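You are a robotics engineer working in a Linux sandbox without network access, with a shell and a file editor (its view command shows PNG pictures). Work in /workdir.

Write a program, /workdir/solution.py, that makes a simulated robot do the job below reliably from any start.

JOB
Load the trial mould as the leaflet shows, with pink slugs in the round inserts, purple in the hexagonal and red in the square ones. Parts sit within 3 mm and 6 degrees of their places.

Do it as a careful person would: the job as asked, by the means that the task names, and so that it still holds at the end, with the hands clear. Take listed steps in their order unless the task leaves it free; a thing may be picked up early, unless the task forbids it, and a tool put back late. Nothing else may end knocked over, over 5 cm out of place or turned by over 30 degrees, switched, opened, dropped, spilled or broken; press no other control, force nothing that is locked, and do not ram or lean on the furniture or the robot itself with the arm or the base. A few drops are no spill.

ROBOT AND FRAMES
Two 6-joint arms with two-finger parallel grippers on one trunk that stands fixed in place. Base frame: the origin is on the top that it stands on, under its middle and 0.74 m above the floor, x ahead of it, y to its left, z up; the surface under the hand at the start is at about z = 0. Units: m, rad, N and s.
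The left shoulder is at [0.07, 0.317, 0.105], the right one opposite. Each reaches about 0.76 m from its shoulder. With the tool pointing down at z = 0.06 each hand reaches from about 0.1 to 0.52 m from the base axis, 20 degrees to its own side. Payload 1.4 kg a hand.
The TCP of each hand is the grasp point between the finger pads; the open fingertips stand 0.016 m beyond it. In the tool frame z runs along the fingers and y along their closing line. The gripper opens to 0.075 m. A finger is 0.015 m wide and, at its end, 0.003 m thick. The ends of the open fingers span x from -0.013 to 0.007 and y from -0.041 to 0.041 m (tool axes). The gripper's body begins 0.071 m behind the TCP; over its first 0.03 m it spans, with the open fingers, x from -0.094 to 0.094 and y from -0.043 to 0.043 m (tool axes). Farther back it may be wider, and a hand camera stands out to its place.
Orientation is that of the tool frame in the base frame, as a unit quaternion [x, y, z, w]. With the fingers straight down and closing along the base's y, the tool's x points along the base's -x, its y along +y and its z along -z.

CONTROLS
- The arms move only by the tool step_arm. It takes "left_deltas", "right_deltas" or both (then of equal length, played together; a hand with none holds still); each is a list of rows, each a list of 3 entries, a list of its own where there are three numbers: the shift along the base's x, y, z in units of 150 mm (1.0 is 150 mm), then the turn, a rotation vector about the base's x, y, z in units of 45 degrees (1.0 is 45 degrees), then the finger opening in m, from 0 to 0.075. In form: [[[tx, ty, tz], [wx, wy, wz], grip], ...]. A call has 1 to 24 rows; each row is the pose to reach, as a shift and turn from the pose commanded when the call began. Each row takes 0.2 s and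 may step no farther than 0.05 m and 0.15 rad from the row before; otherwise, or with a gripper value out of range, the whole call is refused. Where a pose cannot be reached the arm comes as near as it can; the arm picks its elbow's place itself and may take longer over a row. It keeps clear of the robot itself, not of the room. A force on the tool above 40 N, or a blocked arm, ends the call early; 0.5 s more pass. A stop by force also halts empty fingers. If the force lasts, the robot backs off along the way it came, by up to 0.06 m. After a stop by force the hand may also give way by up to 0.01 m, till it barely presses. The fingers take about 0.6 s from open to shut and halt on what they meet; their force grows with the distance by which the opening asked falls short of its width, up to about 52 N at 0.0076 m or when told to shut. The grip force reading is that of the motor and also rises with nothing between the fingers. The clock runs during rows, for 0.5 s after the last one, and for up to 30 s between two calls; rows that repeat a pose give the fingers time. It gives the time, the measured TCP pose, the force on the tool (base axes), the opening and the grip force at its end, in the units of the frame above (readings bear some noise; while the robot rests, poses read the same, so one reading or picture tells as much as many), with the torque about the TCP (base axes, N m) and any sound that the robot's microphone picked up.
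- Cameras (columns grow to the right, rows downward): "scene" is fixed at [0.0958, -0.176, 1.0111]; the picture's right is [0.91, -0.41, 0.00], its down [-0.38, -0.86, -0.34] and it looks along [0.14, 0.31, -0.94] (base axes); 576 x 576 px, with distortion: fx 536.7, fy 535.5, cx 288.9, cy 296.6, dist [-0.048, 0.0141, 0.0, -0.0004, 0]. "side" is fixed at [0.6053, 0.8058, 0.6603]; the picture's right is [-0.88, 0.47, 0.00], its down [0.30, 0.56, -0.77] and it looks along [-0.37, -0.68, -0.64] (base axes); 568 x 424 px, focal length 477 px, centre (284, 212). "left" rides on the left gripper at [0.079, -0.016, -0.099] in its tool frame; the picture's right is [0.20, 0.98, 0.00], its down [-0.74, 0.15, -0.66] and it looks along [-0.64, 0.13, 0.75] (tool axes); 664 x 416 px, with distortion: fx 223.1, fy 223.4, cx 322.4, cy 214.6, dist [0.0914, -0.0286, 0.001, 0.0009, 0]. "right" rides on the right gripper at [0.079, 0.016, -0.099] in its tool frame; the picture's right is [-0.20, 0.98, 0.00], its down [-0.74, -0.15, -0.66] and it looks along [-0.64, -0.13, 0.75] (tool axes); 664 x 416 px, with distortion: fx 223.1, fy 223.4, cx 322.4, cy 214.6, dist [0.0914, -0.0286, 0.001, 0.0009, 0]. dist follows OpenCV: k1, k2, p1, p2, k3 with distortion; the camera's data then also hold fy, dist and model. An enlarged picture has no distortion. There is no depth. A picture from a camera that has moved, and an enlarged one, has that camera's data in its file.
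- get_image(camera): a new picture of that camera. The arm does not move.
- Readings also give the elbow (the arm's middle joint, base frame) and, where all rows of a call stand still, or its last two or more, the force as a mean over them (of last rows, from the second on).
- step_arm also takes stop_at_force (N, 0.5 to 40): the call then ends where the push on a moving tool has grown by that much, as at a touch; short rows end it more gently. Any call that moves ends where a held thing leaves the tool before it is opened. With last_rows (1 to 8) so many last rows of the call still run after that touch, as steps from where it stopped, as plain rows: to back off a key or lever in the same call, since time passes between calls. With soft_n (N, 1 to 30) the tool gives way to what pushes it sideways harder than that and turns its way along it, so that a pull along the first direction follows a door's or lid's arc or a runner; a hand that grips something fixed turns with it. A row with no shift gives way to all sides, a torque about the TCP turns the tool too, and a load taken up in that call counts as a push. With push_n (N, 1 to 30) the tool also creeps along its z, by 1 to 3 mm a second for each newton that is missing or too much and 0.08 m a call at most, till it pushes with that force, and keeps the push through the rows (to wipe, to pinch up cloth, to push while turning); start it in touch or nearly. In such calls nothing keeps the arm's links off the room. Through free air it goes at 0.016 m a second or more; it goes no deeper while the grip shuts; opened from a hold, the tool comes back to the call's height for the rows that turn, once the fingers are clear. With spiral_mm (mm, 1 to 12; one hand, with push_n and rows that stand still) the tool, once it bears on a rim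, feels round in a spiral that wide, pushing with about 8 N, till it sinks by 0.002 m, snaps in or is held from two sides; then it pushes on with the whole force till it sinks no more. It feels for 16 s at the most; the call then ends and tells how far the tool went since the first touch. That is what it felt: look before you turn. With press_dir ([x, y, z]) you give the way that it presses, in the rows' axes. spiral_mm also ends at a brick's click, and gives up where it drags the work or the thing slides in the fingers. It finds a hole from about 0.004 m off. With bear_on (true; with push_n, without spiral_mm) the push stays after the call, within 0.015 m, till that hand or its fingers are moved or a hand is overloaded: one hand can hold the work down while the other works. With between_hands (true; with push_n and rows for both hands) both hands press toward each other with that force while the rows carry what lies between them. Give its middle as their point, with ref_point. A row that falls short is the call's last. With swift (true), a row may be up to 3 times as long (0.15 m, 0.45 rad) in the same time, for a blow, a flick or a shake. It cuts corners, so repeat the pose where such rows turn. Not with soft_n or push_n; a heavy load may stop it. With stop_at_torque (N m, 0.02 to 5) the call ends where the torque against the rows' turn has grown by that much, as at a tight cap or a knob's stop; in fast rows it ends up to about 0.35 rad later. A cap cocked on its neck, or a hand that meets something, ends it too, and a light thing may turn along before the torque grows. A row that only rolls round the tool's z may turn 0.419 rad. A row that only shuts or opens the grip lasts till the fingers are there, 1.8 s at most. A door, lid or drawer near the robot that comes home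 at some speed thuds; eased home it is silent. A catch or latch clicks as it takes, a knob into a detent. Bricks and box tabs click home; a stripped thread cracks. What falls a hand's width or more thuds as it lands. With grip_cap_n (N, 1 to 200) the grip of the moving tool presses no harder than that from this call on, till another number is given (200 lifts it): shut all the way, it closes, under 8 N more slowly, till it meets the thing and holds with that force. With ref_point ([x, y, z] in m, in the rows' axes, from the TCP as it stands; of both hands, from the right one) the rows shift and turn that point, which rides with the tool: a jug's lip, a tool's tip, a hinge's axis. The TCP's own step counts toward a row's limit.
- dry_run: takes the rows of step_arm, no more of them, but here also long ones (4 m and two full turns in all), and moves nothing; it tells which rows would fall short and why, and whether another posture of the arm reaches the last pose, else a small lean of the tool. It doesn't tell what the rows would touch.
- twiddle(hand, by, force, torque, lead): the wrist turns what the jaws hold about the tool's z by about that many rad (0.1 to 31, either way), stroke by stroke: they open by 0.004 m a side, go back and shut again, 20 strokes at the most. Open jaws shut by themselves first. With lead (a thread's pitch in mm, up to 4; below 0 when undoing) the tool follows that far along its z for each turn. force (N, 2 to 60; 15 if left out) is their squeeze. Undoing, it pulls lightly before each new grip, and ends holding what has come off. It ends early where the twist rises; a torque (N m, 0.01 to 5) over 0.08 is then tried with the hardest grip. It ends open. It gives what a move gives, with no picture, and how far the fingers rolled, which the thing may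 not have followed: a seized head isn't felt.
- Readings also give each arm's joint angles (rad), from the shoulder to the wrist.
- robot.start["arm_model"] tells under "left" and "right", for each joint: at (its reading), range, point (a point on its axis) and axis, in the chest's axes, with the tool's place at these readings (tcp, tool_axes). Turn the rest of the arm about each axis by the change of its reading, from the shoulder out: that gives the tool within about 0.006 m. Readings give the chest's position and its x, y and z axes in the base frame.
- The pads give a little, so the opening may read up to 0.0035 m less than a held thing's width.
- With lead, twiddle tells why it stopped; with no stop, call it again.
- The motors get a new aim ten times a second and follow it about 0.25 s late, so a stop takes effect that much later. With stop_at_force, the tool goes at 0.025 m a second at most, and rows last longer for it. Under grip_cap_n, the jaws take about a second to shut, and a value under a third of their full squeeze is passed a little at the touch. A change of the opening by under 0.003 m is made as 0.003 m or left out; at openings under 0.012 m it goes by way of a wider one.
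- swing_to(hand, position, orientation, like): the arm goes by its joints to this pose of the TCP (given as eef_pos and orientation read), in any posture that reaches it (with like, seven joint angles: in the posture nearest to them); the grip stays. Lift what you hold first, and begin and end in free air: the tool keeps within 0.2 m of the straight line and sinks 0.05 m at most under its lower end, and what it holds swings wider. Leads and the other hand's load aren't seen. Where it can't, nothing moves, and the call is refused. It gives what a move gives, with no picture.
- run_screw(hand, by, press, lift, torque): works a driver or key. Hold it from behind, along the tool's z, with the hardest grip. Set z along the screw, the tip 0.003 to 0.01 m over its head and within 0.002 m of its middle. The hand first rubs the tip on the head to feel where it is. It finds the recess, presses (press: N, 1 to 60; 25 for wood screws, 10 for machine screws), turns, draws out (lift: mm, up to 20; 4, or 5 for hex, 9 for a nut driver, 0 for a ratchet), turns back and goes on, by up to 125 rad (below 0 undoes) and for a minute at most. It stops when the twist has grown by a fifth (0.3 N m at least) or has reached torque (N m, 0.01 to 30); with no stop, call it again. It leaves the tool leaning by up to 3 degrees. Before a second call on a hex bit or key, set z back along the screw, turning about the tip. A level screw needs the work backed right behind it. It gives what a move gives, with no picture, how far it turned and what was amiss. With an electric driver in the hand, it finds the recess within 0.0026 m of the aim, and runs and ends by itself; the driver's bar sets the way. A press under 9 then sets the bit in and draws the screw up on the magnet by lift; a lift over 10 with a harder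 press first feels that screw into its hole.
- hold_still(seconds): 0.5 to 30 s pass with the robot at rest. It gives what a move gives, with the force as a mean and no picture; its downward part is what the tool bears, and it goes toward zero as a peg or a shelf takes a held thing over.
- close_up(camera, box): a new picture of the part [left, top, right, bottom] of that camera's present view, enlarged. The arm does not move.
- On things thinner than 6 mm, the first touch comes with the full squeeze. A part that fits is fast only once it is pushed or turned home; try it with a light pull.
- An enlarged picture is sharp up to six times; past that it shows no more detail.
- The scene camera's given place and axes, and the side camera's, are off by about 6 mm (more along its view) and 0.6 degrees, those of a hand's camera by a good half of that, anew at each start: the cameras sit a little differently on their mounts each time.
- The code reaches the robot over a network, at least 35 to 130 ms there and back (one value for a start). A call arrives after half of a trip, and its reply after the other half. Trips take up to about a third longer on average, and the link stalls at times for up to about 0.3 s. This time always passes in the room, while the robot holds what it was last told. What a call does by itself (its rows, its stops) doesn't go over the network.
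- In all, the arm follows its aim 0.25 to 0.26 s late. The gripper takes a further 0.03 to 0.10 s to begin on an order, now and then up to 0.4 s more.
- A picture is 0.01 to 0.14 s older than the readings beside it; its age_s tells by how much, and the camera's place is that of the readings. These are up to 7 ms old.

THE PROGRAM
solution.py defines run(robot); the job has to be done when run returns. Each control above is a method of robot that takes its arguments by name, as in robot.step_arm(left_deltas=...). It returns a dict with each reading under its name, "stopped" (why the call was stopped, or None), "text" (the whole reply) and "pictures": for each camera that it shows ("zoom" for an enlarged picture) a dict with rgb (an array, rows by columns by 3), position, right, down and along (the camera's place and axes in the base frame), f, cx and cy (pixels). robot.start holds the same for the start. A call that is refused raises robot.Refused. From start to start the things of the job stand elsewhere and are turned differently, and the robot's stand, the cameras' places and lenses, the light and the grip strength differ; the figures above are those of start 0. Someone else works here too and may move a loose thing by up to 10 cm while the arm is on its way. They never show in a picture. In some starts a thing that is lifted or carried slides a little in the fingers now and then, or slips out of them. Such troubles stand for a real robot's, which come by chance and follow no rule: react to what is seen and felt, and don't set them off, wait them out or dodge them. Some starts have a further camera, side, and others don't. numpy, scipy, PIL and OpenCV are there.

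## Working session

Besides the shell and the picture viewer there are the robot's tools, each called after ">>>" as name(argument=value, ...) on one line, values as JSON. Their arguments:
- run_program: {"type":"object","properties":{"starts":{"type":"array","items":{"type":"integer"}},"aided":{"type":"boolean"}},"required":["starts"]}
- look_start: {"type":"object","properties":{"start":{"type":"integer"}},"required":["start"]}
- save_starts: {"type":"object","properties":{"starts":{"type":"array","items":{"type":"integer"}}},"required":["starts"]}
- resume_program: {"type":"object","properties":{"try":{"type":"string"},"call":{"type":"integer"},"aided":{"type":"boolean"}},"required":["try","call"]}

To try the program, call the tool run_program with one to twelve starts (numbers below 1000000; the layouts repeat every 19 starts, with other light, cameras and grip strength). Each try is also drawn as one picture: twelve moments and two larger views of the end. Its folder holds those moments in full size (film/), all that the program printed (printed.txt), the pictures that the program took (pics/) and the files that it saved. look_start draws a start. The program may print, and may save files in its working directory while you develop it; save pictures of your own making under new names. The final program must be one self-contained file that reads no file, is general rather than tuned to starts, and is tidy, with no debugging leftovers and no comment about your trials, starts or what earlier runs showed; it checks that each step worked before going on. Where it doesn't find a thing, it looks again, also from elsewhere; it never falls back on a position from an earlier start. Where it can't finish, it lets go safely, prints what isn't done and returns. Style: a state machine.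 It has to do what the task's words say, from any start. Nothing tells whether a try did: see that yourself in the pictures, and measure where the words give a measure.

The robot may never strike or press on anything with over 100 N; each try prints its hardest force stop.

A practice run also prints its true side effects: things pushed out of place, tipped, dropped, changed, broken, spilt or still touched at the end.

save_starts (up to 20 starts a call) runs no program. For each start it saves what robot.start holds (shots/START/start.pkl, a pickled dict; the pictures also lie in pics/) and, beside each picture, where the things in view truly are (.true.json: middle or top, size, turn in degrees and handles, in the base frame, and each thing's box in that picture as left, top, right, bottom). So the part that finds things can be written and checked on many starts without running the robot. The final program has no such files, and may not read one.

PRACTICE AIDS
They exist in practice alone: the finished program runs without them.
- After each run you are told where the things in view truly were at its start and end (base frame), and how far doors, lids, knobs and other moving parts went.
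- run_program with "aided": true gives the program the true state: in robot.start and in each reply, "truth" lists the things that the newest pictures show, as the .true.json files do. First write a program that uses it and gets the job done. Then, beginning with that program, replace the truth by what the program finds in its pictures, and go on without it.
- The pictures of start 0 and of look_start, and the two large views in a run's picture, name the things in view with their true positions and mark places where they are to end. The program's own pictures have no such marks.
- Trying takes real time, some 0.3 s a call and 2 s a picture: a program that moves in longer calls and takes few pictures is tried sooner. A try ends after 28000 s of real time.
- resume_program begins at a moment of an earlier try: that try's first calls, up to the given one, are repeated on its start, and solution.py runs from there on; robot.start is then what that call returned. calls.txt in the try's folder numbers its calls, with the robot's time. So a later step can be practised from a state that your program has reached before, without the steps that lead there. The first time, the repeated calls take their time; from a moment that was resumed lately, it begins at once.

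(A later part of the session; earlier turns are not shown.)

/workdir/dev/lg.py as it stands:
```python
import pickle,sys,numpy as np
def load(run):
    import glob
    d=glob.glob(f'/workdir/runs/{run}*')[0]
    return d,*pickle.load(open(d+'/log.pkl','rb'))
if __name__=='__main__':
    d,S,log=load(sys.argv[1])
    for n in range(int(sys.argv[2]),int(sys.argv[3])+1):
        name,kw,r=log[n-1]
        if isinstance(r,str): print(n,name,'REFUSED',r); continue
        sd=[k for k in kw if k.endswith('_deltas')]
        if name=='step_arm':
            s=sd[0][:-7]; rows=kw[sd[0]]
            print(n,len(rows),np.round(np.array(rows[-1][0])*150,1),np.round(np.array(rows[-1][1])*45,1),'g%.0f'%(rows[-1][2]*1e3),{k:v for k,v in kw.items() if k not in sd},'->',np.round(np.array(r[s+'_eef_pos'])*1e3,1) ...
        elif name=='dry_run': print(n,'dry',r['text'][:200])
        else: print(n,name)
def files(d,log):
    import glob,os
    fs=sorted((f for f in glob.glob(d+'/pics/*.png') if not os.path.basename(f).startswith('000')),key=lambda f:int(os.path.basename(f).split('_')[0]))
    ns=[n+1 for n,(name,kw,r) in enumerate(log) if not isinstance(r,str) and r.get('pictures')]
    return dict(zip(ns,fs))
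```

```bash
cd /workdir && sed -n 1,300p dev/src/j_loader*
```

```text
# ---------------------------------------------------------------------------- the job

class Setback(Exception):
    """A step did not work."""


class State(Enum):
    FIND_MOULD = auto()
    CALIBRATE = auto()
    SURVEY = auto()
    SEARCH = auto()
    CHOOSE = auto()
    PICK = auto()
    CARRY = auto()
    ALIGN = auto()
    INSERT = auto()
    SET_DOWN = auto()
    CHECK = auto()
    RECOVER = auto()
    REVIEW = auto()
    GIVE_UP = auto()
    FINISH = auto()
    DONE = auto()


class Loader:
    """The state machine.  Each state is the method of its name, which returns the next state."""

    PATIENCE = 14       # setbacks in a row
    # Views of the mould for the calibration: height, swivel and tilt.
    CALIBRATION_VIEWS = [(0.15, 0, 0), (0.12, 50, 0), (0.11, 80, 20), (0.11, 0, 0), (0.12, -50, 0), (0.11, -80, 20), (0.11, 0, 10)]
    # Views of one place: how much farther out, azimuth and swivel.
    CLOSE_VIEWS = [(0, 0, 0), (0, 0, 45), (0, 0, -45), (0.1, 0, 0), (0.08, 25, 0), (0.08, -25, 0),
                   (-0.06, 25, 0), (-0.06, -25, 0), (-0.06, 20, 95), (-0.06, -20, -95)]
    # Views of the bench: radius, azimuth and tilt.
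    SURVEY_VIEWS = [(0.145, 0, 0), (0.145, -30, 0), (0.145, -60, 0), (0.3, -50, 18), (0.3, -17, 18), (0.3, 17, 18),
                    (0.3, 50, 18), (0.145, 60, 0), (0.145, 30, 0)]
    # The surveys in turn: how deep they go, their swivel, and how they shift those views.
    SURVEYS = [(0, 0, 0, 0, 0), (1, 0, 0.03, 14, 0), (2, 70, 0, 0, 0), (1, 0, 0.08, -7, 5), (2, -70, 0, 0, 0), (2, 0, 0.04, 22, 0)]

    def __init__(self, robot):
        self.robot = robot
        self.hand = self.bench = self.planner = None
        self.part = None        # the thing being handled
        self.grip = None        # the tool's planned pose in the part's frame
        self.hold = None        # the part's pose in the tool frame, while it is held
        self.target = None      # the part as it will be once it is seated
        self.setbacks = 0       # since a part was last seated
        self.searches = self.mishaps = self.stalls = 0      # since a part was last taken
        self.charted = self.reviewed = False

    def run(self):
        state = State.FIND_MOULD
        while state is not State.DONE:
            closing = state in (State.GIVE_UP, State.FINISH)
            try:
                state = getattr(self, state.name.lower())()
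            except (Setback, self.robot.Refused) as trouble:
                print(f"{state.name}: {trouble}")
                self.setbacks += 1
                state = {State.GIVE_UP: State.FINISH, State.FINISH: State.DONE}.get(state, State.RECOVER)
            if self.setbacks > self.PATIENCE and not closing:
                state = State.GIVE_UP

    @property
    def step(self):
        """The kinds of the first step that is not complete."""
        return next((step for step in STEPS if any(self.bench.free_seats(kind) for kind in step)), [])

    # ------------------------------------------------------------------------ moving

    @property
    def load(self):
        return None if self.hold is None else apply(self.hold, self.part.kind.shape.probes)

    def holding(self):
        return open_for(self.part.kind, -6) < self.hand.width < open_for(self.part.kind, 6, self.grip)

    def follow(self, path, pace, **options):
        stopped = self.hand.follow(path, pace, **options)
        if self.hold is not None and not self.holding():
            raise Setback(f"the {self.part.kind.name} has left the fingers")
        return stopped

    def move(self, path, pace=35 * MM, **options):
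        if stopped := self.follow(path, pace, **options):
            raise Setback(f"the arm stopped: {stopped}")

    def rise(self, least=0.0):
        """Lift the hand, straight up and gently at first, until it is clear of everything."""
        tool = self.hand.tool
        goal = self.planner.lifted(raised(tool, max(least, 0)), self.load)
        if goal[2, 3] - tool[2, 3] > 5 * MM:
            steps = [raised(tool, step) for step in np.array([5, 12, 22]) * MM if step < goal[2, 3] - tool[2, 3]]
            self.move([*steps, goal], 22 * MM)

    def travel(self, goal, opening=Hand.WIDE):
        """Go to a pose, or to above it where it is low; empty fingers take an opening on the way."""
        self.rise()
        if self.hold is None:
            self.hand.opening = opening
        self.move(self.planner.route(goal, opening if self.hold is None else self.hand.width, self.load)[1:])

    def tour(self, stations):
        """Yield a view from each of some stations that the hand can safely get to."""
        for station in stations:
            roomy = not self.charted or self.planner.cost(station[None], Hand.WIDE, self.load)[0] < 2.5
            if roomy and self.planner.feasible(station, Hand.WIDE, self.load):
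                self.travel(station)
                yield self.hand.look()

    def stations_over(self, point):
        """Yield stations with a good view of a point."""
        for farther, aside, swivel in self.CLOSE_VIEWS:
            radius = np.clip(length(point[:2] - self.bench.foot[:2]) - 0.02 + farther, 0.15 if self.hold is None else 0.21, 0.36)
            yield self.hand.station(radius, self.hand.azimuth(point) + aside * DEG, 0.14, swivel * DEG, max(radius - 0.25, 0) * 3)

    def miss(self, goal):
        """How far the fingertips and the load are from where a tool pose would have them; height counts less."""
        points = np.vstack([PAD] if self.hold is None else [PAD, self.load])
        error = apply(goal, points) - apply(self.hand.tool, points)
        return length(error * (1, 1, 0.3)).max()

    def approach(self, goal, tolerance):
        """Steer to a pose close over something; returns whether the hand was near it already."""
        goal = self.hand.attainable(goal)
        if self.miss(goal) > 3 * tolerance:
            self.move([goal], 5 * MM, stop_at_force=25)
            return False
        for _ in range(3):
            if self.miss(goal) > tolerance:
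                self.move([goal], 5 * MM)
        return True

    def lower(self, goal, force=8):
        """Go down to a pose until the hand meets something; returns the height that is left."""
        for _ in range(3):
            stopped = self.follow([goal], 3 * MM, stop_at_force=force)
            left = self.hand.tool[2, 3] - goal[2, 3]
            if stopped or left < 2 * MM:
                break
        return left

    def release(self, extra):
        self.hand.set_fingers(min(self.hand.width + extra * MM, Hand.WIDE))
        self.hold = None
        self.rise(40 * MM)

    def put_down(self):
        """Set the held part on a free spot, as upright as the arm allows."""
        goal = self.planner.place(self.part.kind, self.hold, self.planner.restings)
        if goal is None:
            raise Setback(f"there is no place to set the {self.part.kind.name} down")
        self.travel(goal)
        self.approach(raised(goal, 14 * MM), 3 * MM)
        self.lower(raised(goal, -8 * MM), 7)
        self.part = Thing(self.part.kind, self.hand.tool @ self.hold)
        self.release(14)

    # ------------------------------------------------------------------------ looking

    def blocks(self, but=None):
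        held = [] if self.hold is None else placed(self.part.kind.shape.blocks, self.hand.tool @ self.hold)
        return self.bench.blocks(but) + held

    def close_view(self, kind, where):
        if kind.large:
            return self.hand.look()
        return self.hand.zoom(apply(where, kind.shape.middle), kind.shape.height / 2 + 20 * MM)

    def sight(self, thing, views, sigma):
        """A large thing's pose in some views if it is about where it was, else None."""
        fit = locate(views, self.bench.shape_of(thing), [thing.where], sigma, self.blocks(thing))
        note("sight", thing.kind.name, fit, thing.where, 0)
        return fit if fit.quality > min(0.3 + fit.seen, 0.5) and fit.seen > 0.03 else None

    def recognise(self, view, kind, guesses, sigma, bar=0.6):
        """A thing that is near one of some guesses, or None."""
        known = self.bench.one(kind) if kind.large else None
        fit = locate([view], self.bench.shape_of(known) if known else kind.shape, guesses, sigma, self.blocks(known))
        share = view.share(kind, fit.where, self.blocks(known))
        note("recognise", kind.name, fit, None, share)
        if fit.quality < bar or fit.seen < (0.55 if kind.large else 0.45) or share < 0.3:
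            return None
        echoes = 0 if kind in SLUGS else self.bench.echoes(view, kind, fit.where)
        note("echoes", echoes)
        if fit.quality - echoes < 0.45:
            return None
        return replace(self.bench.settled(kind, fit.where), merit=fit.merit, sure=fit.quality > 0.74)

    def spot(self, view, kind, sigma, level, height=0.0, tilts=((0, 0),)):
        """The best match anywhere in a view for a large thing with its face at some level, or None."""
        found = []
        for lead in leads(view, kind, 3, level):
            if length(lead[:3, 3] - view.eye) < 0.5 and (not self.charted or self.bench.carries(lead[:3, 3])):
                guesses = [levelled(lead, height) @ pose(rotation=about(2, (half + yaw) * DEG) @ turn((x * DEG, y * DEG, 0)))
                           for half in range(0, 360 // kind.shape.symmetry, 180) for yaw in (-4, 0, 4) for x, y in tilts]
                found.append(self.recognise(view, kind, guesses, sigma))
        return max(filter(None, found), key=lambda thing: thing.merit, default=None)

    def find_large(self, view, kind, depth):
        """Look for a large thing on the bench top and, at depth 2, flat or askew on top of others."""
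        askew = [(x, y) for x in range(-30, 31, 10) for y in range(-16, 17, 8)]
        rests = [(0.0, [(0, 0)]), (0.065, [(0, 0)]), (0.045, askew), (0.02, askew)]
        for height, tilts in rests if depth == 2 else rests[:1]:
            sigma = spread(8, 10, 4, 3) if depth == 2 else spread(6, 1.5, 0.7, 2)
            if thing := self.spot(view, kind, sigma, height + kind.patch[2] * MM, height, tilts):
                self.bench.add(thing)
                if thing.sure:
                    break

    def find_small(self, view, kind, depth, near=None):
        """Look for parts that stand (depth 0), that may have fallen (1) or that may lean in any way (2)."""
        bench, points = self.bench, leads(view, kind, 8)
        if depth and kind.colour == "steel":
            points += leads(view, kind, 6, contrast=True)
        points = [lead[:3, 3] for lead in points]
        if near is not None:
            points.append(np.r_[near[:2], bench.support(near)[0] + 10 * MM])
            points = sorted((point for point in points if length(point[:2] - near[:2]) < 0.14), key=lambda point: length(point - near))
        for point in points:
            if (not bench.wanted(kind) or length(point - view.eye) > 0.5 or not 0.07 < length(point - bench.foot) < 0.68
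                    or bench.explains(view, point, kind.colour if depth else None)):
                continue
            level = depth if bench.carries(point) else 0
            if guesses := bench.guesses(view, kind, point, ((0,), (0, *kind.leans), ANY_LEAN)[level]):
                close = self.hand.zoom(point, kind.shape.height / 2 + 25 * MM)
                thing = self.recognise(close, kind, guesses, spread(7, 7, 9, 9) if level == 2 else spread(6, 2, 0.7, 7), (0.6, 0.64, 0.66)[level])
                if thing and (not level or bench.carries(thing.middle)):
                    bench.add(thing)

    def measure_hold(self, view):
        kind, tool = self.part.kind, self.hand.tool
        fit = track([view], kind, kind.pinched, tool @ self.hold, spread(2, 2, 3, 3), self.bench.blocks(), 0.6 if kind.large else 0.72)
        note("hold", kind.name, fit, tool @ self.hold, 0)
        if fit.quality < 0.5:
            raise Setback(f"the {kind.name} cannot be made out in the fingers")
        self.hold = inverse(tool) @ fit.where

    def learn(self, view, rough=False):
        """Add a view of the mould to the calibration."""
        mould, calibration = self.bench.one(MOULD), self.hand.calibration
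        guesses = [mould.where @ flat_pose(0, 0, 0, yaw * DEG) for yaw in ((-6, 0, 6) if rough else (0,))]
        fit = locate([view], MOULD.shape, guesses, spread(15, 6, 4, 3) if rough else spread(4, 3, 1, 1), tries=2000)
        note("learn", "mould", fit, mould.where, 0)
        if fit.quality > 0.55 and fit.seen > 0.5:
            calibration.add_sighting(self.hand.reading, view.camera, fit)
            mould.move(calibration.solve(mould.where))

    def inspect(self, view, part):
        """Whether a part is in its seat, as seen from here; None if that cannot be told."""
        kind, blocks = part.kind, self.blocks(part)
        outline = Outline(view, kind.shape, part.where, blocks)
        if outline.weights.sum() < 0.35 * outline.whole:
            return None
        close = view if kind.large else self.close_view(kind, part.where)
        fit = locate([close], kind.shape, [part.where], spread(1.5, 1.5, 2, 2), blocks)
        share = close.share(kind, fit.where, blocks)
        note("inspect", kind.name, fit, part.where, share)
        if fit.quality > 0.62 and share > 0.25:
            return part.is_at(fit.where)
        return None if fit.quality > 0.5 and share > 0.25 else False

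    # ------------------------------------------------------------------------ states

    def find_mould(self):
        """Choose the arm that has the mould before it."""
        picture = self.robot.start["pictures"]["scene"]
        hints = leads(View(picture, camera_pose(picture)), MOULD, 1)
        for side in ("left", "right") if hints and hints[0][1, 3] > 0 else ("right", "left"):
            self.hand = Hand(self.robot, side)
            self.bench = Bench(self.hand.linkage.foot)
            self.planner = Planner(self.hand, self.bench)
            self.move([raised(self.hand.tool, max(0.16 - self.hand.tool[2, 3], 0))])
            for view in self.tour(self.hand.station(radius, azimuth * DEG, 0.16)
                                  for radius, azimuth in ((0.145, 0), (0.145, 25), (0.145, -25), (0.22, 0))):
                if mould := self.spot(view, MOULD, spread(10, 8, 4, 3), MOULD.shape.height):
                    self.bench.add(mould)
                    self.bench.level()
                    return State.CALIBRATE
        raise Setback("the mould is not to be seen")

    def calibrate(self):
        """Look at the mould and the fingers from several sides, and correct the arm's model by them."""
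        hand, calibration = self.hand, self.hand.calibration
        azimuth = hand.azimuth(self.bench.one(MOULD).middle)
        for view in self.tour(hand.station(0.21, azimuth, height, swivel * DEG, tilt * DEG)
                              for height, swivel, tilt in self.CALIBRATION_VIEWS):
            fingers = locate([View(view.picture, view.camera, placed([PALM], hand.tool))],
                             Shape([finger(1, hand.width), finger(-1, hand.width)]), [hand.tool], spread(3.5, 3.5, 0.35, 0.35))
            if fingers.quality > 0.7:
                calibration.add_fingers(view.camera, fingers)
            self.learn(view, rough=len(calibration.sightings) < 3)
        if len(calibration.sightings) < 6:
            raise Setback("the views of the mould do not agree")
        return State.SURVEY

    def survey(self):
        """Look over the whole bench; each time from other places, and for more ways in which a part may lie."""
        hand, bench = self.hand, self.bench
```

```bash
cd /workdir && sed -n 300,560p dev/src/j_loader*
```

```text
        hand, bench = self.hand, self.bench
        depth, swivel, *shift = self.SURVEYS[self.searches // 2]
        bench.doubt()
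        for view in self.tour(hand.station(radius, azimuth * DEG, 0.16, swivel * DEG, tilt * DEG)
                              for radius, azimuth, tilt in np.add(self.SURVEY_VIEWS, shift)):
            if not self.charted:
                self.learn(view)
                view = hand.view(view.picture)
            for kind in KINDS[1:]:
                if kind.large and (bench.free_seats(kind) or not kind.seats):
                    self.find_large(view, kind, depth if kind in self.step else 0)
                elif not kind.large and bench.wanted(kind):
                    self.find_small(view, kind, depth if kind in self.step else 0)
            bench.chart(view)
        self.charted = True
        return State.CHOOSE

    def search(self):
        """Look closely round the place where the last part went missing."""
        kind, point = self.part.kind, self.part.middle
        for view in self.tour(self.stations_over(point)):
            if kind.large:
                self.find_large(view, kind, 2)
            else:
                self.find_small(view, kind, 2, point)
            if not self.bench.wanted(kind):
                break
        return State.CHOOSE

    def choose(self):
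        """Take the next part of the present step: one that lies on the mould, or else the farthest."""
        bench, step, mould = self.bench, self.step, self.bench.one(MOULD)
        bench.level()
        if any(map(bench.missing, step)):
            self.searches += 1
            if self.searches % 2 and self.part and self.part.kind in step and bench.missing(self.part.kind):
                return State.SEARCH
            self.searches += self.searches % 2
            return State.SURVEY if self.searches // 2 < len(self.SURVEYS) else State.GIVE_UP
        loose = [thing for thing in bench.all(*step) if not thing.host]
        if step in ([LID], []) and not self.reviewed and not any(mould.covers(lid.middle, 60 * MM) for lid in loose):
            return State.REVIEW
        if not step:
            return State.FINISH
        for self.part in sorted(loose, key=lambda thing: (not mould.covers(thing.middle), -length(thing.middle - bench.foot))):
            if self.plan_grip():
                return State.PICK
        bench.forget(*loose)
        raise Setback("the fingers cannot get at any of the parts")

    def plan_grip(self):
        """Plan a grip that seats the part, or else one that sets it down in a better way or place."""
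        part, planner = self.part, self.planner
        slants = [(0, 0)] if part.kind.large else [(0, 0), (25, 0), (0, 15), (0, 30), (25, 25), (90, 0), (50, 0)]
        for placings, slant in [(planner.seatings, (0, 0)), *((planner.restings, slant) for slant in slants)]:
            if plan := planner.grip(part, grips(part.kind, part.fallen, *slant), placings):
                twin, self.grip = plan
                part.move(part.where @ twin)
                note("plan", placings.__name__, str(slant), np.degrees(np.arccos(-self.grip[2, 2])), np.degrees(np.arccos(-(self.part.where @ self.grip)[2, 2])))
                return True
        return False

    def pick(self):
        """Steer the open fingers round the part by sight, close them and lift."""
        part, kind, hand = self.part, self.part.kind, self.hand
        self.travel(part.where @ self.grip, open_for(kind, 14, self.grip))
        for attempt in range(6):
            view = self.close_view(kind, part.where)
            sure = 1.0 if (part.fallen or kind in INSERTS) and not attempt else 0.6 if kind.large else 0.72
            fit = track([view], kind, kind.shape, part.where, spread(4, 3, 1, 4), self.blocks(part), sure)
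            share = view.share(kind, fit.where, self.blocks(part))
            note("pick", kind.name, fit, part.where, share)
            if fit.quality < 0.55 or share < (0.5 if kind in SLUGS else 0.2):
                raise Setback(f"the {kind.name} is not where it was")
            if (found := self.bench.settled(kind, fit.where)).host:
                self.bench.forget(part)
                self.bench.add(found)
                return State.CHOOSE
            change = step_between(part.where, fit.where, kind.shape.middle)
            part.move(fit.where)
            tool = part.where @ self.grip
            if length(change[:3]) > 15 * MM or length(change[3:]) > 10 * DEG or not self.hand.reaches(tool):
                if not self.plan_grip():
                    raise Setback(f"the fingers cannot get at the {kind.name}")
                self.travel(part.where @ self.grip, open_for(kind, 14, self.grip))
                continue
            rise = apply(part.where, kind.shape.points)[:, 2].max() + 15 * MM - apply(tool, PAD)[2]
            if self.approach(raised(tool, rise), 1.2 * MM):
                break
        else:
            raise Setback(f"the hand does not come to rest over the {kind.name}")
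        if self.lower(tool) > 3 * MM and self.lower(tool, 11) > 6 * MM:
            raise Setback(f"the fingers met something above the {kind.name}")
        hand.set_fingers(0.0, grip_cap_n=kind.squeeze)
        note("grip", kind.name, hand.width)
        if not self.holding():
            raise Setback(f"the fingers missed the {kind.name}")
        self.hold = inverse(hand.tool) @ part.where
        self.searches = self.mishaps = self.stalls = 0
        self.bench.forget(part)
        self.rise()
        return State.CARRY

    def carry(self):
        """Measure the part in the fingers and take it over a free seat."""
        kind, bench = self.part.kind, self.bench
        if self.mishaps > 2 or kind is LID and not self.reviewed:
            return State.SET_DOWN
        self.measure_hold(self.close_view(kind, self.hand.tool @ self.hold))
        goal = self.planner.place(kind, self.hold, self.planner.seatings) if bench.free_seats(kind) else None
        if goal is None:
            return State.SET_DOWN
        targets = [replace(part, local=part.local @ twin) for part in bench.vacancies(kind) for twin in kind.twins]
        self.target = min(targets, key=lambda target: np.linalg.norm(target.where - goal @ self.hold))
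        self.travel(goal)
        return State.ALIGN

    def goals(self):
        """The tool's poses with the part seated and where it is let go; after a stall, a little off in a new direction."""
        kind, aside = self.part.kind, min(self.stalls, 1) * MM * about(2, 2.4 * self.stalls)[0]
        seated = shifted(self.target.where @ inverse(self.hold), aside)
        return seated, letting_go(kind, seated, self.bench.seat_pose(kind, self.target.seat))

    def align(self):
        """Steer the part over its seat, with both in the same picture."""
        kind, hand, host = self.part.kind, self.hand, self.target.host
        for _ in range(8):
            views = [hand.look()]
            if not kind.large:
                views.append(hand.zoom(apply(hand.tool @ self.hold, kind.shape.middle) - kind.shape.middle, 45 * MM))
            self.measure_hold(views[-1])
            self.bench.level()
            fit = self.sight(host, views, spread(3, 0.7, 0.1, 1.5) if kind.large else spread(3, 1.5, 0.4, 1.5))
            if fit is None:
                raise Setback(f"the {host.kind.name} is not where it was")
            host.move(fit.where)
            seated, low = self.goals()
            if np.isinf(self.planner.cost(raised(low[None], 3 * MM), hand.width)[0]):
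                raise Setback(f"the {kind.name} has slid in the fingers")
            hover = raised(seated, (kind.entry + 5) * MM)
            note("miss", self.miss(hover) / MM)
            if self.approach(hover, (1.2 if kind.large else 0.8) * MM):
                return State.INSERT
        raise Setback(f"the {kind.name} does not come to rest over its seat")

    def insert(self):
        """Lower the part by touch, and let go once it is well in; where it catches, ease off, correct and try again."""
        kind, (seated, low) = self.part.kind, self.goals()
        goal = raised(low, -1 * MM)
        for _ in range(5):
            left = self.lower(goal)
            note("left", left / MM, self.miss(raised(goal, left)) / MM, (goal[2, 3] - seated[2, 3]) / MM)
            if self.hand.tool[2, 3] - seated[2, 3] < (kind.entry - 6) * MM:
                break
            self.move([raised(goal, left + 2 * MM)], 5 * MM)
        else:
            self.stalls += 1
            self.move([raised(seated, (kind.entry + 5) * MM)], 5 * MM)
            if self.stalls % 3 == 0:
                raise Setback(f"the {kind.name} does not go in")
            return State.ALIGN
        if left > 3 * MM and not kind.give:
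            left = self.lower(raised(self.hand.tool, -left), 14)
            note("left2", left / MM)
        self.part = replace(self.target, local=kind.seats[self.target.seat])
        self.release(9)
        return State.CHECK

    def set_down(self):
        """Put a part on the bench that cannot be seated the way it is held."""
        self.setbacks += 1
        self.put_down()
        return State.CHECK

    def check(self):
        """See where the part has come to rest."""
        part, kind = self.part, self.part.kind
        fit = track([self.close_view(kind, part.where)], kind, kind.shape, part.where, spread(2, 2, 3, 3), self.blocks(),
                    1.0 if not part.host else 0.6 if kind.large else 0.72)
        note("check", kind.name, fit, part.where, 0)
        found = replace(self.bench.settled(kind, fit.where), merit=fit.merit)
        if fit.quality > (0.55 if found.host else 0.65):
            self.bench.add(found)
            if found.host:
                self.setbacks, self.reviewed = 0, False
                return State.CHOOSE
        if part.host:
            raise Setback(f"the {kind.name} is not in its place")
        return State.CHOOSE

    def recover(self):
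        """Back off upward, with the fingers open unless they hold their part."""
        if not self.charted:
            return State.FIND_MOULD
        self.mishaps, self.reviewed = self.mishaps + 1, False
        self.bench.forget(*(thing for thing in self.bench.things if thing is self.part and not thing.host))
        if self.hand.opening == 0 and (self.hold is None or not self.holding()):
            self.part, self.hold = Thing(self.part.kind, pose(self.hand.tool[:3, 3])), None
            self.hand.set_fingers(open_for(self.part.kind, 14, self.grip))
        self.rise(0.14 - self.hand.tool[2, 3])
        if self.step == [LID]:      # the lid may hide the mould
            return State.CHOOSE if self.hold is None else State.CARRY
        return State.REVIEW

    def review(self):
        """Find the mould again, and see which of the seats so far hold their parts."""
        bench, mould = self.bench, self.bench.one(MOULD)
        votes, looks = {part: [] for part in bench.exposed() + bench.vacancies(*self.step)}, 0
        for view in self.tour(self.stations_over(mould.middle)):
            fit = self.sight(mould, [view], spread(3, 1.5, 0.7, 1.5))
            level = max(thing.level for thing in bench.all(MOULD, LID) if thing is mould or thing.host)
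            found = fit if fit and fit.seen > 0.3 else self.spot(view, MOULD, spread(8, 1.5, 0.7, 2), level)
            if not found or abs(found.where[2, 3]) > 6 * MM:
                continue
            mould.move(found.where)
            for part, opinions in votes.items():
                if True not in opinions:
                    opinions.append(self.inspect(view, part))
            looks += 1
            if looks == 3 or all(True in opinions or opinions.count(False) > 1 for opinions in votes.values()):
                break
        if not looks:
            raise Setback("the mould is not to be seen")
        for part, opinions in votes.items():
            if True in opinions and part not in bench.things:
                bench.add(part)
            elif True not in opinions and opinions.count(False) > 1:
                bench.forget(part)
        self.reviewed = True
        return State.CHOOSE if self.hold is None else State.CARRY

    def give_up(self):
        """Set down whatever is still held."""
        if self.hold is not None and self.holding():
            self.put_down()
        self.hold = None
        return State.FINISH

    def finish(self):
        """Say what is left undone, and take the hand away from the mould."""
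        for kind in (kind for step in STEPS for kind in step):
            if empty := len(self.bench.free_seats(kind)):
                print(f"Not done: {empty} x {kind.name}")
        if mould := self.bench.one(MOULD):
            azimuth = self.hand.azimuth(mould.middle)
            self.travel(self.hand.station(0.17, azimuth - np.copysign(65 * DEG, azimuth), 0.17))
        return State.DONE


def run(robot):
    Loader(robot).run()
```

```bash
cd /workdir && ls runs | tail -30 && cat dev/sm.sh dev/nt.sh dev/inject.py dev/mkinj.py dev/shim.py dev/cap.py dev/cases.py
```

```text
023_start309
023_start310
023_start311
024_start1
024_start2
024_start7
025_start304
025_start312
025_start313
025_start314
025_start315
025_start316
025_start317
025_start318
025_start319
025_start320
025_start321
025_start322
026_start330
026_start331
026_start332
026_start333
026_start334
026_start335
026_start336
026_start337
026_start338
026_start339
026_start340
026_start342
#!/bin/bash
# sm.sh BATCH : one line of events per run
for d in /workdir/runs/$1*; do echo "=== $(basename $d)"; grep -E '^ *[0-9]+ (!|SURVEY|SEARCH|SET_DOWN|GIVE|FINISH)| plan rest| inject plan' $d/notes.txt | cut -c1-170 | awk '{printf "%s | ", $0} END{print ""}' | sed 's/  */ /g' | cut -c1-${2:-2200}; done
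#!/bin/bash
# nt.sh RUN a b : notes without the weak matches
awk -v a=$2 -v b=$3 '$1>=a && $1<=b' /workdir/runs/$1*/notes.txt | grep -v "recognise.* q0.[0-${4:-5}]" | grep -v inspect | cut -c1-150
# dev only: deliberate drops, to exercise the recoveries
_PLAIN=%PLAIN%
_I={}
def _key(start): return int(start['pictures']['scene']['cx']*1000+start['pictures']['scene']['f']*7000)
def _setup(self):
    if 'plan' in _I: return
    k=_key(self.robot.start); rng=_I['rng']=np.random.default_rng(k); _I['count']={}; _I['plan']=plan={}
    if k in _PLAIN: return
    for step,n in enumerate(%COUNTS%):
        for i in rng.choice([6,6,4,1,1][step],n,replace=False): plan[step,int(i)]=str(rng.choice(['lift','mid','above','above','hover']))
    note('inject plan',str(plan))
def _due(self,modes):
    _setup(self); step=[self.part.kind in s for s in STEPS].index(True)
    key=step,sum(t.host is not None for t in self.bench.all(*STEPS[step]))
    if _I['plan'].get(key) in modes: return _I['plan'].pop(key)
def _drop(self,mode,aside):
    if aside: self.move([shifted(self.hand.tool,np.r_[_I['rng'].uniform(-1,1,2)*aside*MM,0])])
    note('inject',mode,(self.hand.tool@self.hold)[:3,3]/MM)
    self.hand.set_fingers(min(self.hand.width+10*MM,0.075)); self.hand.set_fingers(0.0) if not self.part.kind.large and mode!='hover' else None
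    self.hand.opening=0; self.hand.width=0.0 if self.holding() else self.hand.width
    raise Setback('INJECTED '+mode+' '+self.part.kind.name)
_carry,_align,_insert=Loader.carry,Loader.align,Loader.insert
def carry(self):
    m=_due(self,('lift','mid'))
    if m=='mid':
        g=self.planner.place(self.part.kind,self.hold,self.planner.seatings)
        if g is not None:
            p=self.planner.route(g,self.hand.width,self.load); self.move(p[1:max(2,int(len(p)*_I['rng'].uniform(.3,.8)))])
    if m: _drop(self,m,0)
    return _carry(self)
def align(self):
    if m:=_due(self,('above',)): _drop(self,m,15)
    return _align(self)
def insert(self):
    if m:=_due(self,('hover',)): _drop(self,m,5)
    return _insert(self)
Loader.carry,Loader.align,Loader.insert=carry,align,insert
"""mkinj.py COUNTS [plain runs...] -> solution.py with injected drops"""
import sys,os; sys.path.insert(0,'/workdir/dev')
from lg import load
keys=[]
for r in sys.argv[2:]:
    S=load(r)[1]; keys.append(int(S['pictures']['scene']['cx']*1000+S['pictures']['scene']['f']*7000))
s=open('/workdir/dev/inject.py').read().replace('%PLAIN%',str(keys)).replace('%COUNTS%',sys.argv[1])
open('/tmp/inj.py','w').write(s); os.system('cd /workdir; python dev/build.py dev/shim.py /tmp/inj.py'); print(keys)
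import pickle, time, traceback, builtins
_T0=time.time(); _R=[None]; _L=[]; _P=[]
def print(*a):
    s='%3d ! '%(len(_R[0].log) if _R[0] else 0)+' '.join(map(str,a)); _L.append(s); _P.append(s)
def note(tag,*a):
    n=len(_R[0].log) if _R[0] else 0
    if len(a)==4 and isinstance(a[1],Fit):
        name,f,prior,share=a
        d='' if prior is None else ' d(%.1f %.1f %.1f|%.1f %.1f)'%(*(f.where[:3,3]-prior[:3,3])/MM,np.degrees(np.arccos(np.clip(f.where[:3,2]@prior[:3,2],-1,1))),rotvec(f.where@inverse(prior))[2]/DEG)
        _L.append('%3d  %s %s q%.2f s%.2f c%.2f at(%.0f %.0f %.1f|%.1f)%s'%(n,tag,name,f.quality,f.seen,share,*f.where[:3,3]/MM,lean_of(f.where)/DEG,d))
    else: _L.append('%3d  %s '%(n,tag)+' '.join(str(np.round(x,4)) if not isinstance(x,str) else x for x in a))
def _strip(r):
    r=dict(r)
    if 'pictures' in r: r['pictures']={c:{k:v for k,v in p.items() if k!='rgb'} for c,p in r['pictures'].items()}
    return r
class _Rec:
    def __init__(s,robot): s.robot=robot; s.start=robot.start; s.Refused=robot.Refused; s.log=[]
    def __getattr__(s,name):
        def f(**kw):
            if len(s.log)>2200 or time.time()-_T0>5400: raise RuntimeError('practice cap')
            try: r=getattr(s.robot,name)(**kw)
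            except s.Refused as e: s.log.append((name,kw,str(e))); raise
            s.log.append((name,kw,_strip(r))); return r
        return f
def _wrap(name):
    f=getattr(Loader,name)
    def g(self):
        _L.append('%3d %s %s t=%.0f'%(len(_R[0].log),name.upper(),self.part.kind.name if self.part and name not in('choose','survey','review') else '',time.time()-_T0)); return f(self)
    setattr(Loader,name,g)
for _s in State:
    if _s is not State.DONE: _wrap(_s.name.lower())
def run(robot):
    _R[0]=rec=_Rec(robot)
    try: Loader(rec).run()
    except Exception: print(traceback.format_exc())
    finally:
        pickle.dump((_strip(robot.start),rec.log),open('log.pkl','wb')); open('notes.txt','w').write('\n'.join(_L)+'\n')
        builtins.print('%d calls, %.0f s, %d remarks'%(len(rec.log),time.time()-_T0,len(_P))); builtins.print('\n'.join(_P[:4]+_P[4:][-3:])[-700:])
"""Replay runs and save every fit with its inputs: cases/RUN.pkl"""
import sys,os,io,contextlib; sys.path.insert(0,'/workdir/dev')
from replay import *
os.makedirs('/workdir/cases',exist_ok=True); os.chdir('/tmp')
for run in sys.argv[1:]:
    r=Fake(run,int(os.environ.get("UPTO",0))); m=module(r.d+'/solution.py'); out=[]; last={}
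    loc=m.locate
    def locate(views,shape,guesses,sigma,blocks=(),**kw):
        f=loc(views,shape,guesses,sigma,blocks,**kw)
        last.update(views=[(v.picture.get('n'),v.camera,v.blocks) for v in views],guesses=guesses,sigma=sigma,blocks=list(blocks),where=f.where,q=f.quality,seen=f.seen); return f
    m.locate=locate; L=[None]
    init=m.Loader.__init__
    def ini(s,robot): init(s,robot); L[0]=s
    m.Loader.__init__=ini
    def note(tag,*a):
        if len(a)==4 and isinstance(a[1],m.Fit):
            s=L[0]; out.append(dict(last,tag=tag,kind=a[0],n=len(r.log),state=sys._getframe(2).f_code.co_name,tool=s.hand.tool,width=s.hand.width,hold=s.hold,part=s.part and s.part.kind.name,
                things=[(t.kind.name,t.where,t.host is not None) for t in s.bench.things],truth=r.calls[len(r.log)-1][2].get('truth')))
    m.note=note
    with contextlib.redirect_stdout(io.StringIO()):
        try: m.run(r)
        except End: pass
    pickle.dump(out,open(f'/workdir/cases/{run}.pkl','wb')); print(run,len(out),len(r.log),len(r.calls))
from viz import *
from replay import Fake
import glob,os
K={k.name:k for k in KINDS}; _F={}
def fake(run):
    if run not in _F: _F[run]=Fake(run)
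    return _F[run]
def allcases(pat='*'):
    for f in sorted(glob.glob(f'/workdir/cases/{pat}.pkl')):
        E=pickle.load(open(f,'rb')); run=os.path.basename(f)[:-4]
        for i,e in enumerate(E): e['run']=run; e['next']=E[i+1] if i+1<len(E) else None; yield e
def views(e): return [View(fake(e['run']).picture(n),c,b) for n,c,b in e['views']]
```

```bash
cd /workdir && bash dev/sm.sh 026_start338 5000; bash dev/nt.sh 026_start338 630 760; cat dev/show.py dev/multi.py dev/viz.py
```

```text
=== 026_start338
 26 SURVEY t=33 | 110 inject plan {(0, 2): 'above', (1, 3): 'above', (2, 3): 'above', (3, 0): 'mid', (4, 0): 'mid'} | 169 ! ALIGN: INJECTED above round insert | 187 SEARCH round insert t=426 | 370 ! ALIGN: INJECTED above red slug | 393 SEARCH red slug t=794 | 556 ! ALIGN: INJECTED above guide pin | 581 SEARCH guide pin t=1019 | 645 ! CARRY: INJECTED mid lid | 647 SEARCH lid t=1108 | 701 ! CHOOSE: the fingers cannot get at any of the parts | 701 SURVEY t=1841 | 729 SEARCH lid t=1918 | 782 ! CHOOSE: the fingers cannot get at any of the parts | 782 SURVEY t=2308 | 832 ! CHOOSE: the fingers cannot get at any of the parts | 832 SEARCH lid t=2793 | 885 ! CHOOSE: the fingers cannot get at any of the parts | 885 SURVEY t=3291 | 913 SEARCH lid t=3359 | 966 ! CHOOSE: the fingers cannot get at any of the parts | 966 SURVEY t=3865 | 1020 ! PICK: the fingers cannot get at the lid | 1021 SEARCH lid t=4229 | 1074 ! CHOOSE: the fingers cannot get at any of the parts | 1074 SURVEY t=4608 | 1150 ! PICK: the hand does not come to rest over the lid | 1151 SEARCH lid t=4848 | 1194 ! CHOOSE: the fingers cannot get at any of the parts | 1194 GIVE_UP lid t=5075 | 1194 FINISH lid t=5075 | 1194 ! Not done: 1 x lid | 1194 ! Not done: 1 x thermometer | 
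630  sight mould q0.69 s0.81 c0.00 at(271 406 0.3|0.3) d(0.8 -0.2 0.2|0.2 0.0)
630 CHOOSE  t=1092
632  plan seatings (0, 0) 10.0 10.2859
632 PICK lid t=1093
634  pick lid q0.84 s0.84 c0.89 at(449 151 2.4|0.5) d(0.5 0.1 0.8|0.2 -0.1)
636  pick lid q0.86 s0.80 c0.87 at(448 149 2.3|0.5) d(-0.9 -1.5 -0.1|0.0 -0.2)
641  grip lid 0.0639
644  inject mid [369.1913 336.3593 104.1914]
645 ! CARRY: INJECTED mid lid
645 RECOVER lid t=1107
647 CHOOSE  t=1108
647 SEARCH lid t=1108
650  recognise lid q0.71 s0.42 c0.99 at(594 393 60.5|52.9)
650  recognise lid q0.72 s0.43 c0.99 at(607 388 50.1|50.2)
650  recognise lid q0.64 s0.29 c0.88 at(315 419 -6.0|24.3)
656  recognise lid q0.66 s0.81 c0.63 at(577 498 -11.1|36.6)
656  echoes 0.0
668  recognise lid q0.71 s0.48 c0.99 at(595 309 43.4|6.7)
679 CHOOSE  t=1806
679 REVIEW  t=1806
682  sight mould q0.73 s0.85 c0.00 at(271 407 0.0|0.5) d(-0.4 0.5 0.0|0.5 -0.1)
701  sight mould q0.68 s0.81 c0.00 at(271 407 0.1|0.2) d(0.6 -0.1 0.0|0.3 0.0)
701 CHOOSE  t=1841
701 ! CHOOSE: the fingers cannot get at any of the parts
701 RECOVER lid t=1841
701 CHOOSE  t=1841
701 SURVEY  t=1841
707  recognise rack q0.71 s0.98 c0.82 at(452 590 -0.6|0.5)
707  echoes 0.0
707  recognise tray q0.94 s0.56 c1.00 at(169 171 -1.0|0.2)
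707  echoes 0.0
708  recognise thermometer q0.87 s0.60 c0.64 at(431 504 7.3|0.2)
708  echoes 0.04
711  recognise tray q0.93 s0.83 c1.00 at(170 172 -1.6|0.7)
711  echoes 0.0
717  recognise rack q0.69 s0.80 c0.76 at(450 574 0.6|0.5)
717  echoes 0.0
720  recognise rack q0.92 s0.67 c0.90 at(457 605 1.2|0.5)
720  echoes 0.0
723  recognise rack q0.95 s0.69 c0.97 at(457 607 -0.1|0.6)
723  echoes 0.0
726  recognise rack q0.77 s0.64 c0.81 at(450 586 -2.1|0.5)
726  echoes 0.0
729 CHOOSE  t=1918
729 SEARCH lid t=1918
741  recognise lid q0.72 s0.64 c1.00 at(587 515 -7.0|37.5)
741  echoes 0.0
744  recognise lid q0.61 s0.75 c1.00 at(550 519 18.2|31.3)
744  echoes 0.0
744  recognise lid q0.72 s0.94 c1.00 at(607 525 -16.4|31.1)
744  echoes 0.0
747  recognise lid q0.60 s0.87 c0.55 at(557 515 4.4|38.7)
747  echoes 0.0
747  recognise lid q0.61 s0.81 c0.62 at(596 518 -26.6|38.7)
747  echoes 0.0
750  recognise lid q0.71 s0.94 c1.00 at(607 513 -16.1|30.7)
750  echoes 0.0
753  recognise lid q0.65 s0.85 c0.59 at(584 518 -18.1|39.4)
753  echoes 0.0
760 CHOOSE  t=2281
760 REVIEW  t=2281
import sys,cv2; sys.path.insert(0,'/workdir/dev')
from lg import *; from mont import mont
d,S,log=load(sys.argv[1]); F=files(d,log); ns=[min(F,key=lambda k:abs(k-int(a))) for a in sys.argv[2:]]
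mont([cv2.imread(F[n]) for n in ns],min(3,len(ns)) if len(ns)!=4 else 2,'/workdir/pics/tmp.png',labels=ns,bgr=True)
"""multi.py RUN:n,n RUN:n ... -> pics/tmp.png"""
import sys,cv2; sys.path.insert(0,'/workdir/dev')
from lg import *; from mont import mont
ims=[];labs=[]
for a in sys.argv[1:]:
    run,ns=a.split(':'); d,S,log=load(run); F=files(d,log)
    for n in ns.split(','):
        n=min(F,key=lambda k:abs(k-int(n))); ims.append(cv2.resize(cv2.imread(F[n]),None,fx=.75,fy=.75,interpolation=cv2.INTER_AREA)); labs.append(f'{run[9:]}:{n}')
mont(ims,3,'/workdir/pics/tmp.png',labels=labs,bgr=True)
import sys,pickle; sys.path.insert(0,'/workdir/dev')
from core import *
from mont import mont
np.set_printoptions(precision=2,suppress=True,linewidth=170)
def draw(view,items,up=1,crop=None):
    im=cv2.resize(view.rgb,None,fx=up,fy=up,interpolation=cv2.INTER_CUBIC)
    for it in items:
        shape,where=it[:2]
        o=Outline(view,shape,where,it[2] if len(it)>2 else ())
        if not len(o.pixels): continue
        d,c=o.match(view,max(1.5,0.4*MM*o.scale))
        for u,dd,cc in zip(o.pixels,d,c):
            cv2.circle(im,tuple(np.round(((u+.5)*up-.5)*16).astype(int)),8,(255,0,0) if abs(dd)<0.8 and cc>.4 else (0,80,255),-1,cv2.LINE_AA,4)
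    return im
```

```bash
cd /workdir && python dev/show.py 026_start338 650 653 656 659 665 668 741 744 750 && ls runs/026_start338 && cat runs/026_start338/printed.txt | tail -30
```

```text
calls.txt
film
film.png
log.pkl
notes.txt
pics
printed.txt
solution.py
1195 calls, 5078 s, 15 remarks
169 ! ALIGN: INJECTED above round insert
370 ! ALIGN: INJECTED above red slug
556 ! ALIGN: INJECTED above guide pin
645 ! CARRY: INJECTED mid lid
1194 ! CHOOSE: the fingers cannot get at any of the parts
1194 ! Not done: 1 x lid
1194 ! Not done: 1 x thermometer
```

View /workdir/pics/tmp.png

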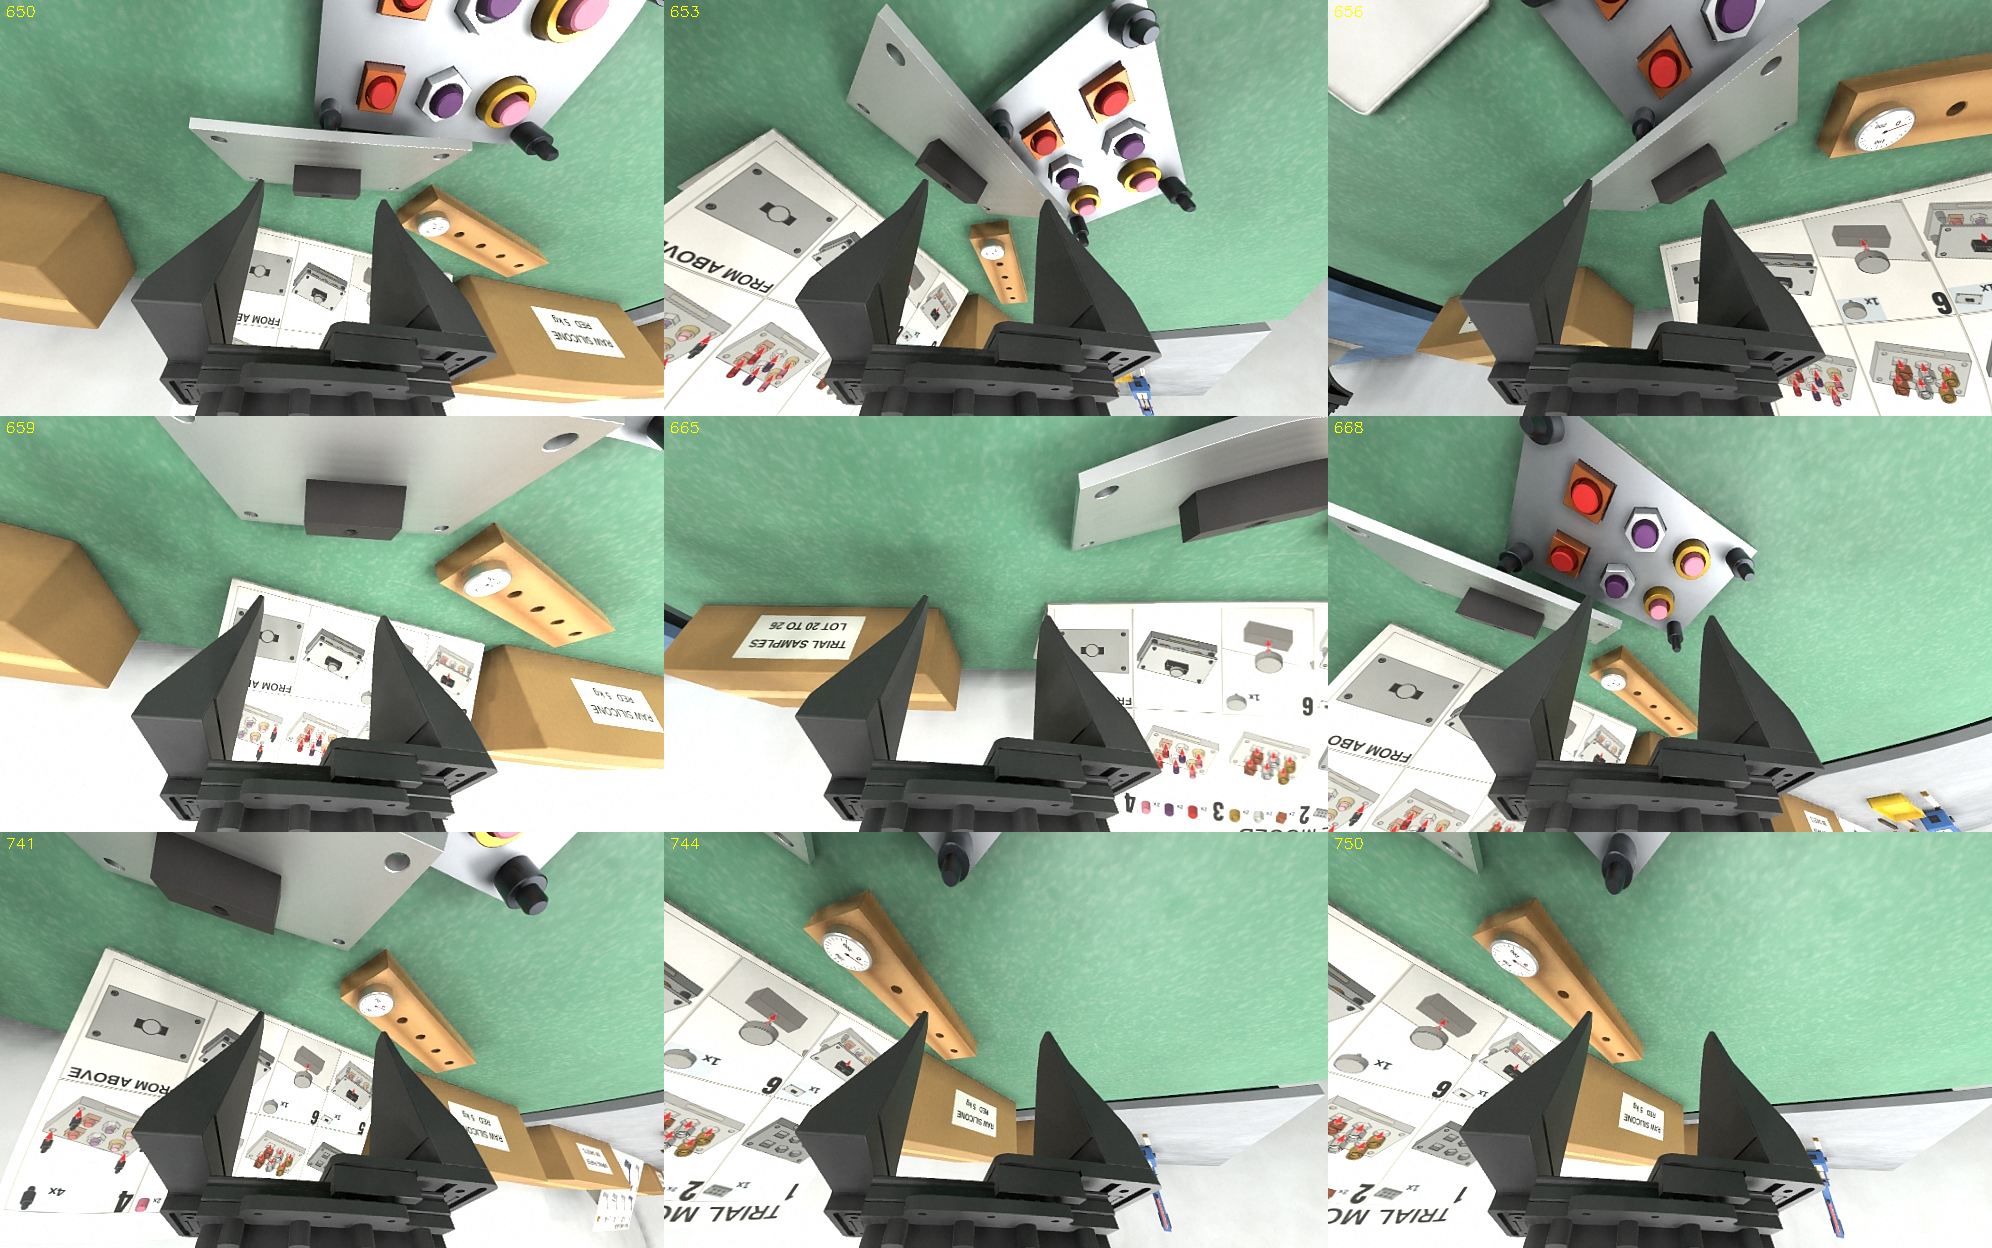

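```bash
cd /workdir && for d in runs/01[4-9]* runs/02*; do n=$(grep -c -E "left the fingers" $d/notes.txt 2>/dev/null); echo -n "$(basename $d):$n "; done; echo; grep -h -E " ! " runs/02[0-6]*/notes.txt | grep -v INJECTED | sed 's/^ *[0-9]* ! //' | sort | uniq -c | sort -rn | head -50
```

```text
014_start100:0 014_start101:3 014_start102:0 014_start103:1 014_start104:0 014_start110:0 015_start114:0 015_start115:0 015_start116:0 015_start117:0 015_start118:1 015_start124:0 015_start125:1 015_start126:0 015_start127:1 015_start128:2 015_start130:1 015_start131:0 016_start114:0 016_start117:1 016_start126:0 016_start200:0 016_start201:0 016_start202:1 016_start203:0 016_start204:0 017_start1: 017_start2: 018_start202:0 019_start201:0 020_start202:0 021_start201:0 022_start132:0 022_start133:0 022_start136:0 022_start138:0 022_start139:0 022_start141:0 022_start142:0 022_start143:0 022_start144:1 022_start148:0 023_start300:0 023_start301:0 023_start302:0 023_start303:0 023_start304:0 023_start305:0 023_start306:0 023_start307:2 023_start308:0 023_start309:0 023_start310:3 023_start311:0 024_start1: 024_start2: 024_start7: 025_start304:2 025_start312:0 025_start313:1 025_start314:0 025_start315:0 025_start316:0 025_start317:0 025_start318:0 025_start319:2 025_start320:0 025_start321:2 025_start322:0 026_start330:0 026_start331:1 026_start332:0 026_start333:0 026_start334:0 026_start335:0 026_start336:0 026_start337:1 026_start338:0 026_start339:0 026_start340:0 026_start342:2 
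     45 CHOOSE: the fingers cannot get at any of the parts
      6 Not done: 1 x thermometer
      5 Not done: 1 x lid
      4 PICK: the round insert is not where it was
      3 PICK: the square insert is not where it was
      3 PICK: the round insert has left the fingers
      3 Not done: 4 x guide pin
      3 CARRY: the square insert has left the fingers
      3 ALIGN: the mould is not where it was
      2 Traceback (most recent call last):
      2 RECOVER: the square insert has left the fingers
      2 PICK: the square insert has left the fingers
      2 PICK: the pink slug is not where it was
      2 PICK: the hand does not come to rest over the guide pin
      2 PICK: the guide pin has left the fingers
      2 Not done: 1 x purple slug
      2 CHECK: the square insert is not in its place
      1 SET_DOWN: there is no place to set the round insert down
      1 REVIEW: the mould is not to be seen
      1 RECOVER: the arm stopped: the pose is out of reach
      1 PICK: the thermometer has left the fingers
      1 PICK: the red slug is not where it was
      1 PICK: the hexagonal insert is not where it was
      1 PICK: the hexagonal insert has left the fingers
      1 PICK: the hand does not come to rest over the lid
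      1 PICK: the fingers met something above the guide pin
      1 PICK: the fingers cannot get at the lid
      1 PICK: the arm stopped: stopped in row 6 (right hand): the held thing left the tool; the commanded pose is now the measured one
      1 PICK: the arm stopped: stopped in row 14 (left hand): the arm was blocked (arm near the robot's body); the commanded pose is now the measured one
      1 PICK: row 21 steps farther than a row can; nothing moved
      1 Not done: 2 x red slug
      1 Not done: 2 x purple slug
      1 Not done: 2 x pink slug
      1 Not done: 1 x square insert
      1 Not done: 1 x pink slug
      1 Not done: 1 x guide pin
      1 CARRY: the square insert cannot be made out in the fingers
      1 CARRY: the round insert has left the fingers
      1 CARRY: the guide pin has left the fingers
      1 ALIGN: the square insert has left the fingers
```

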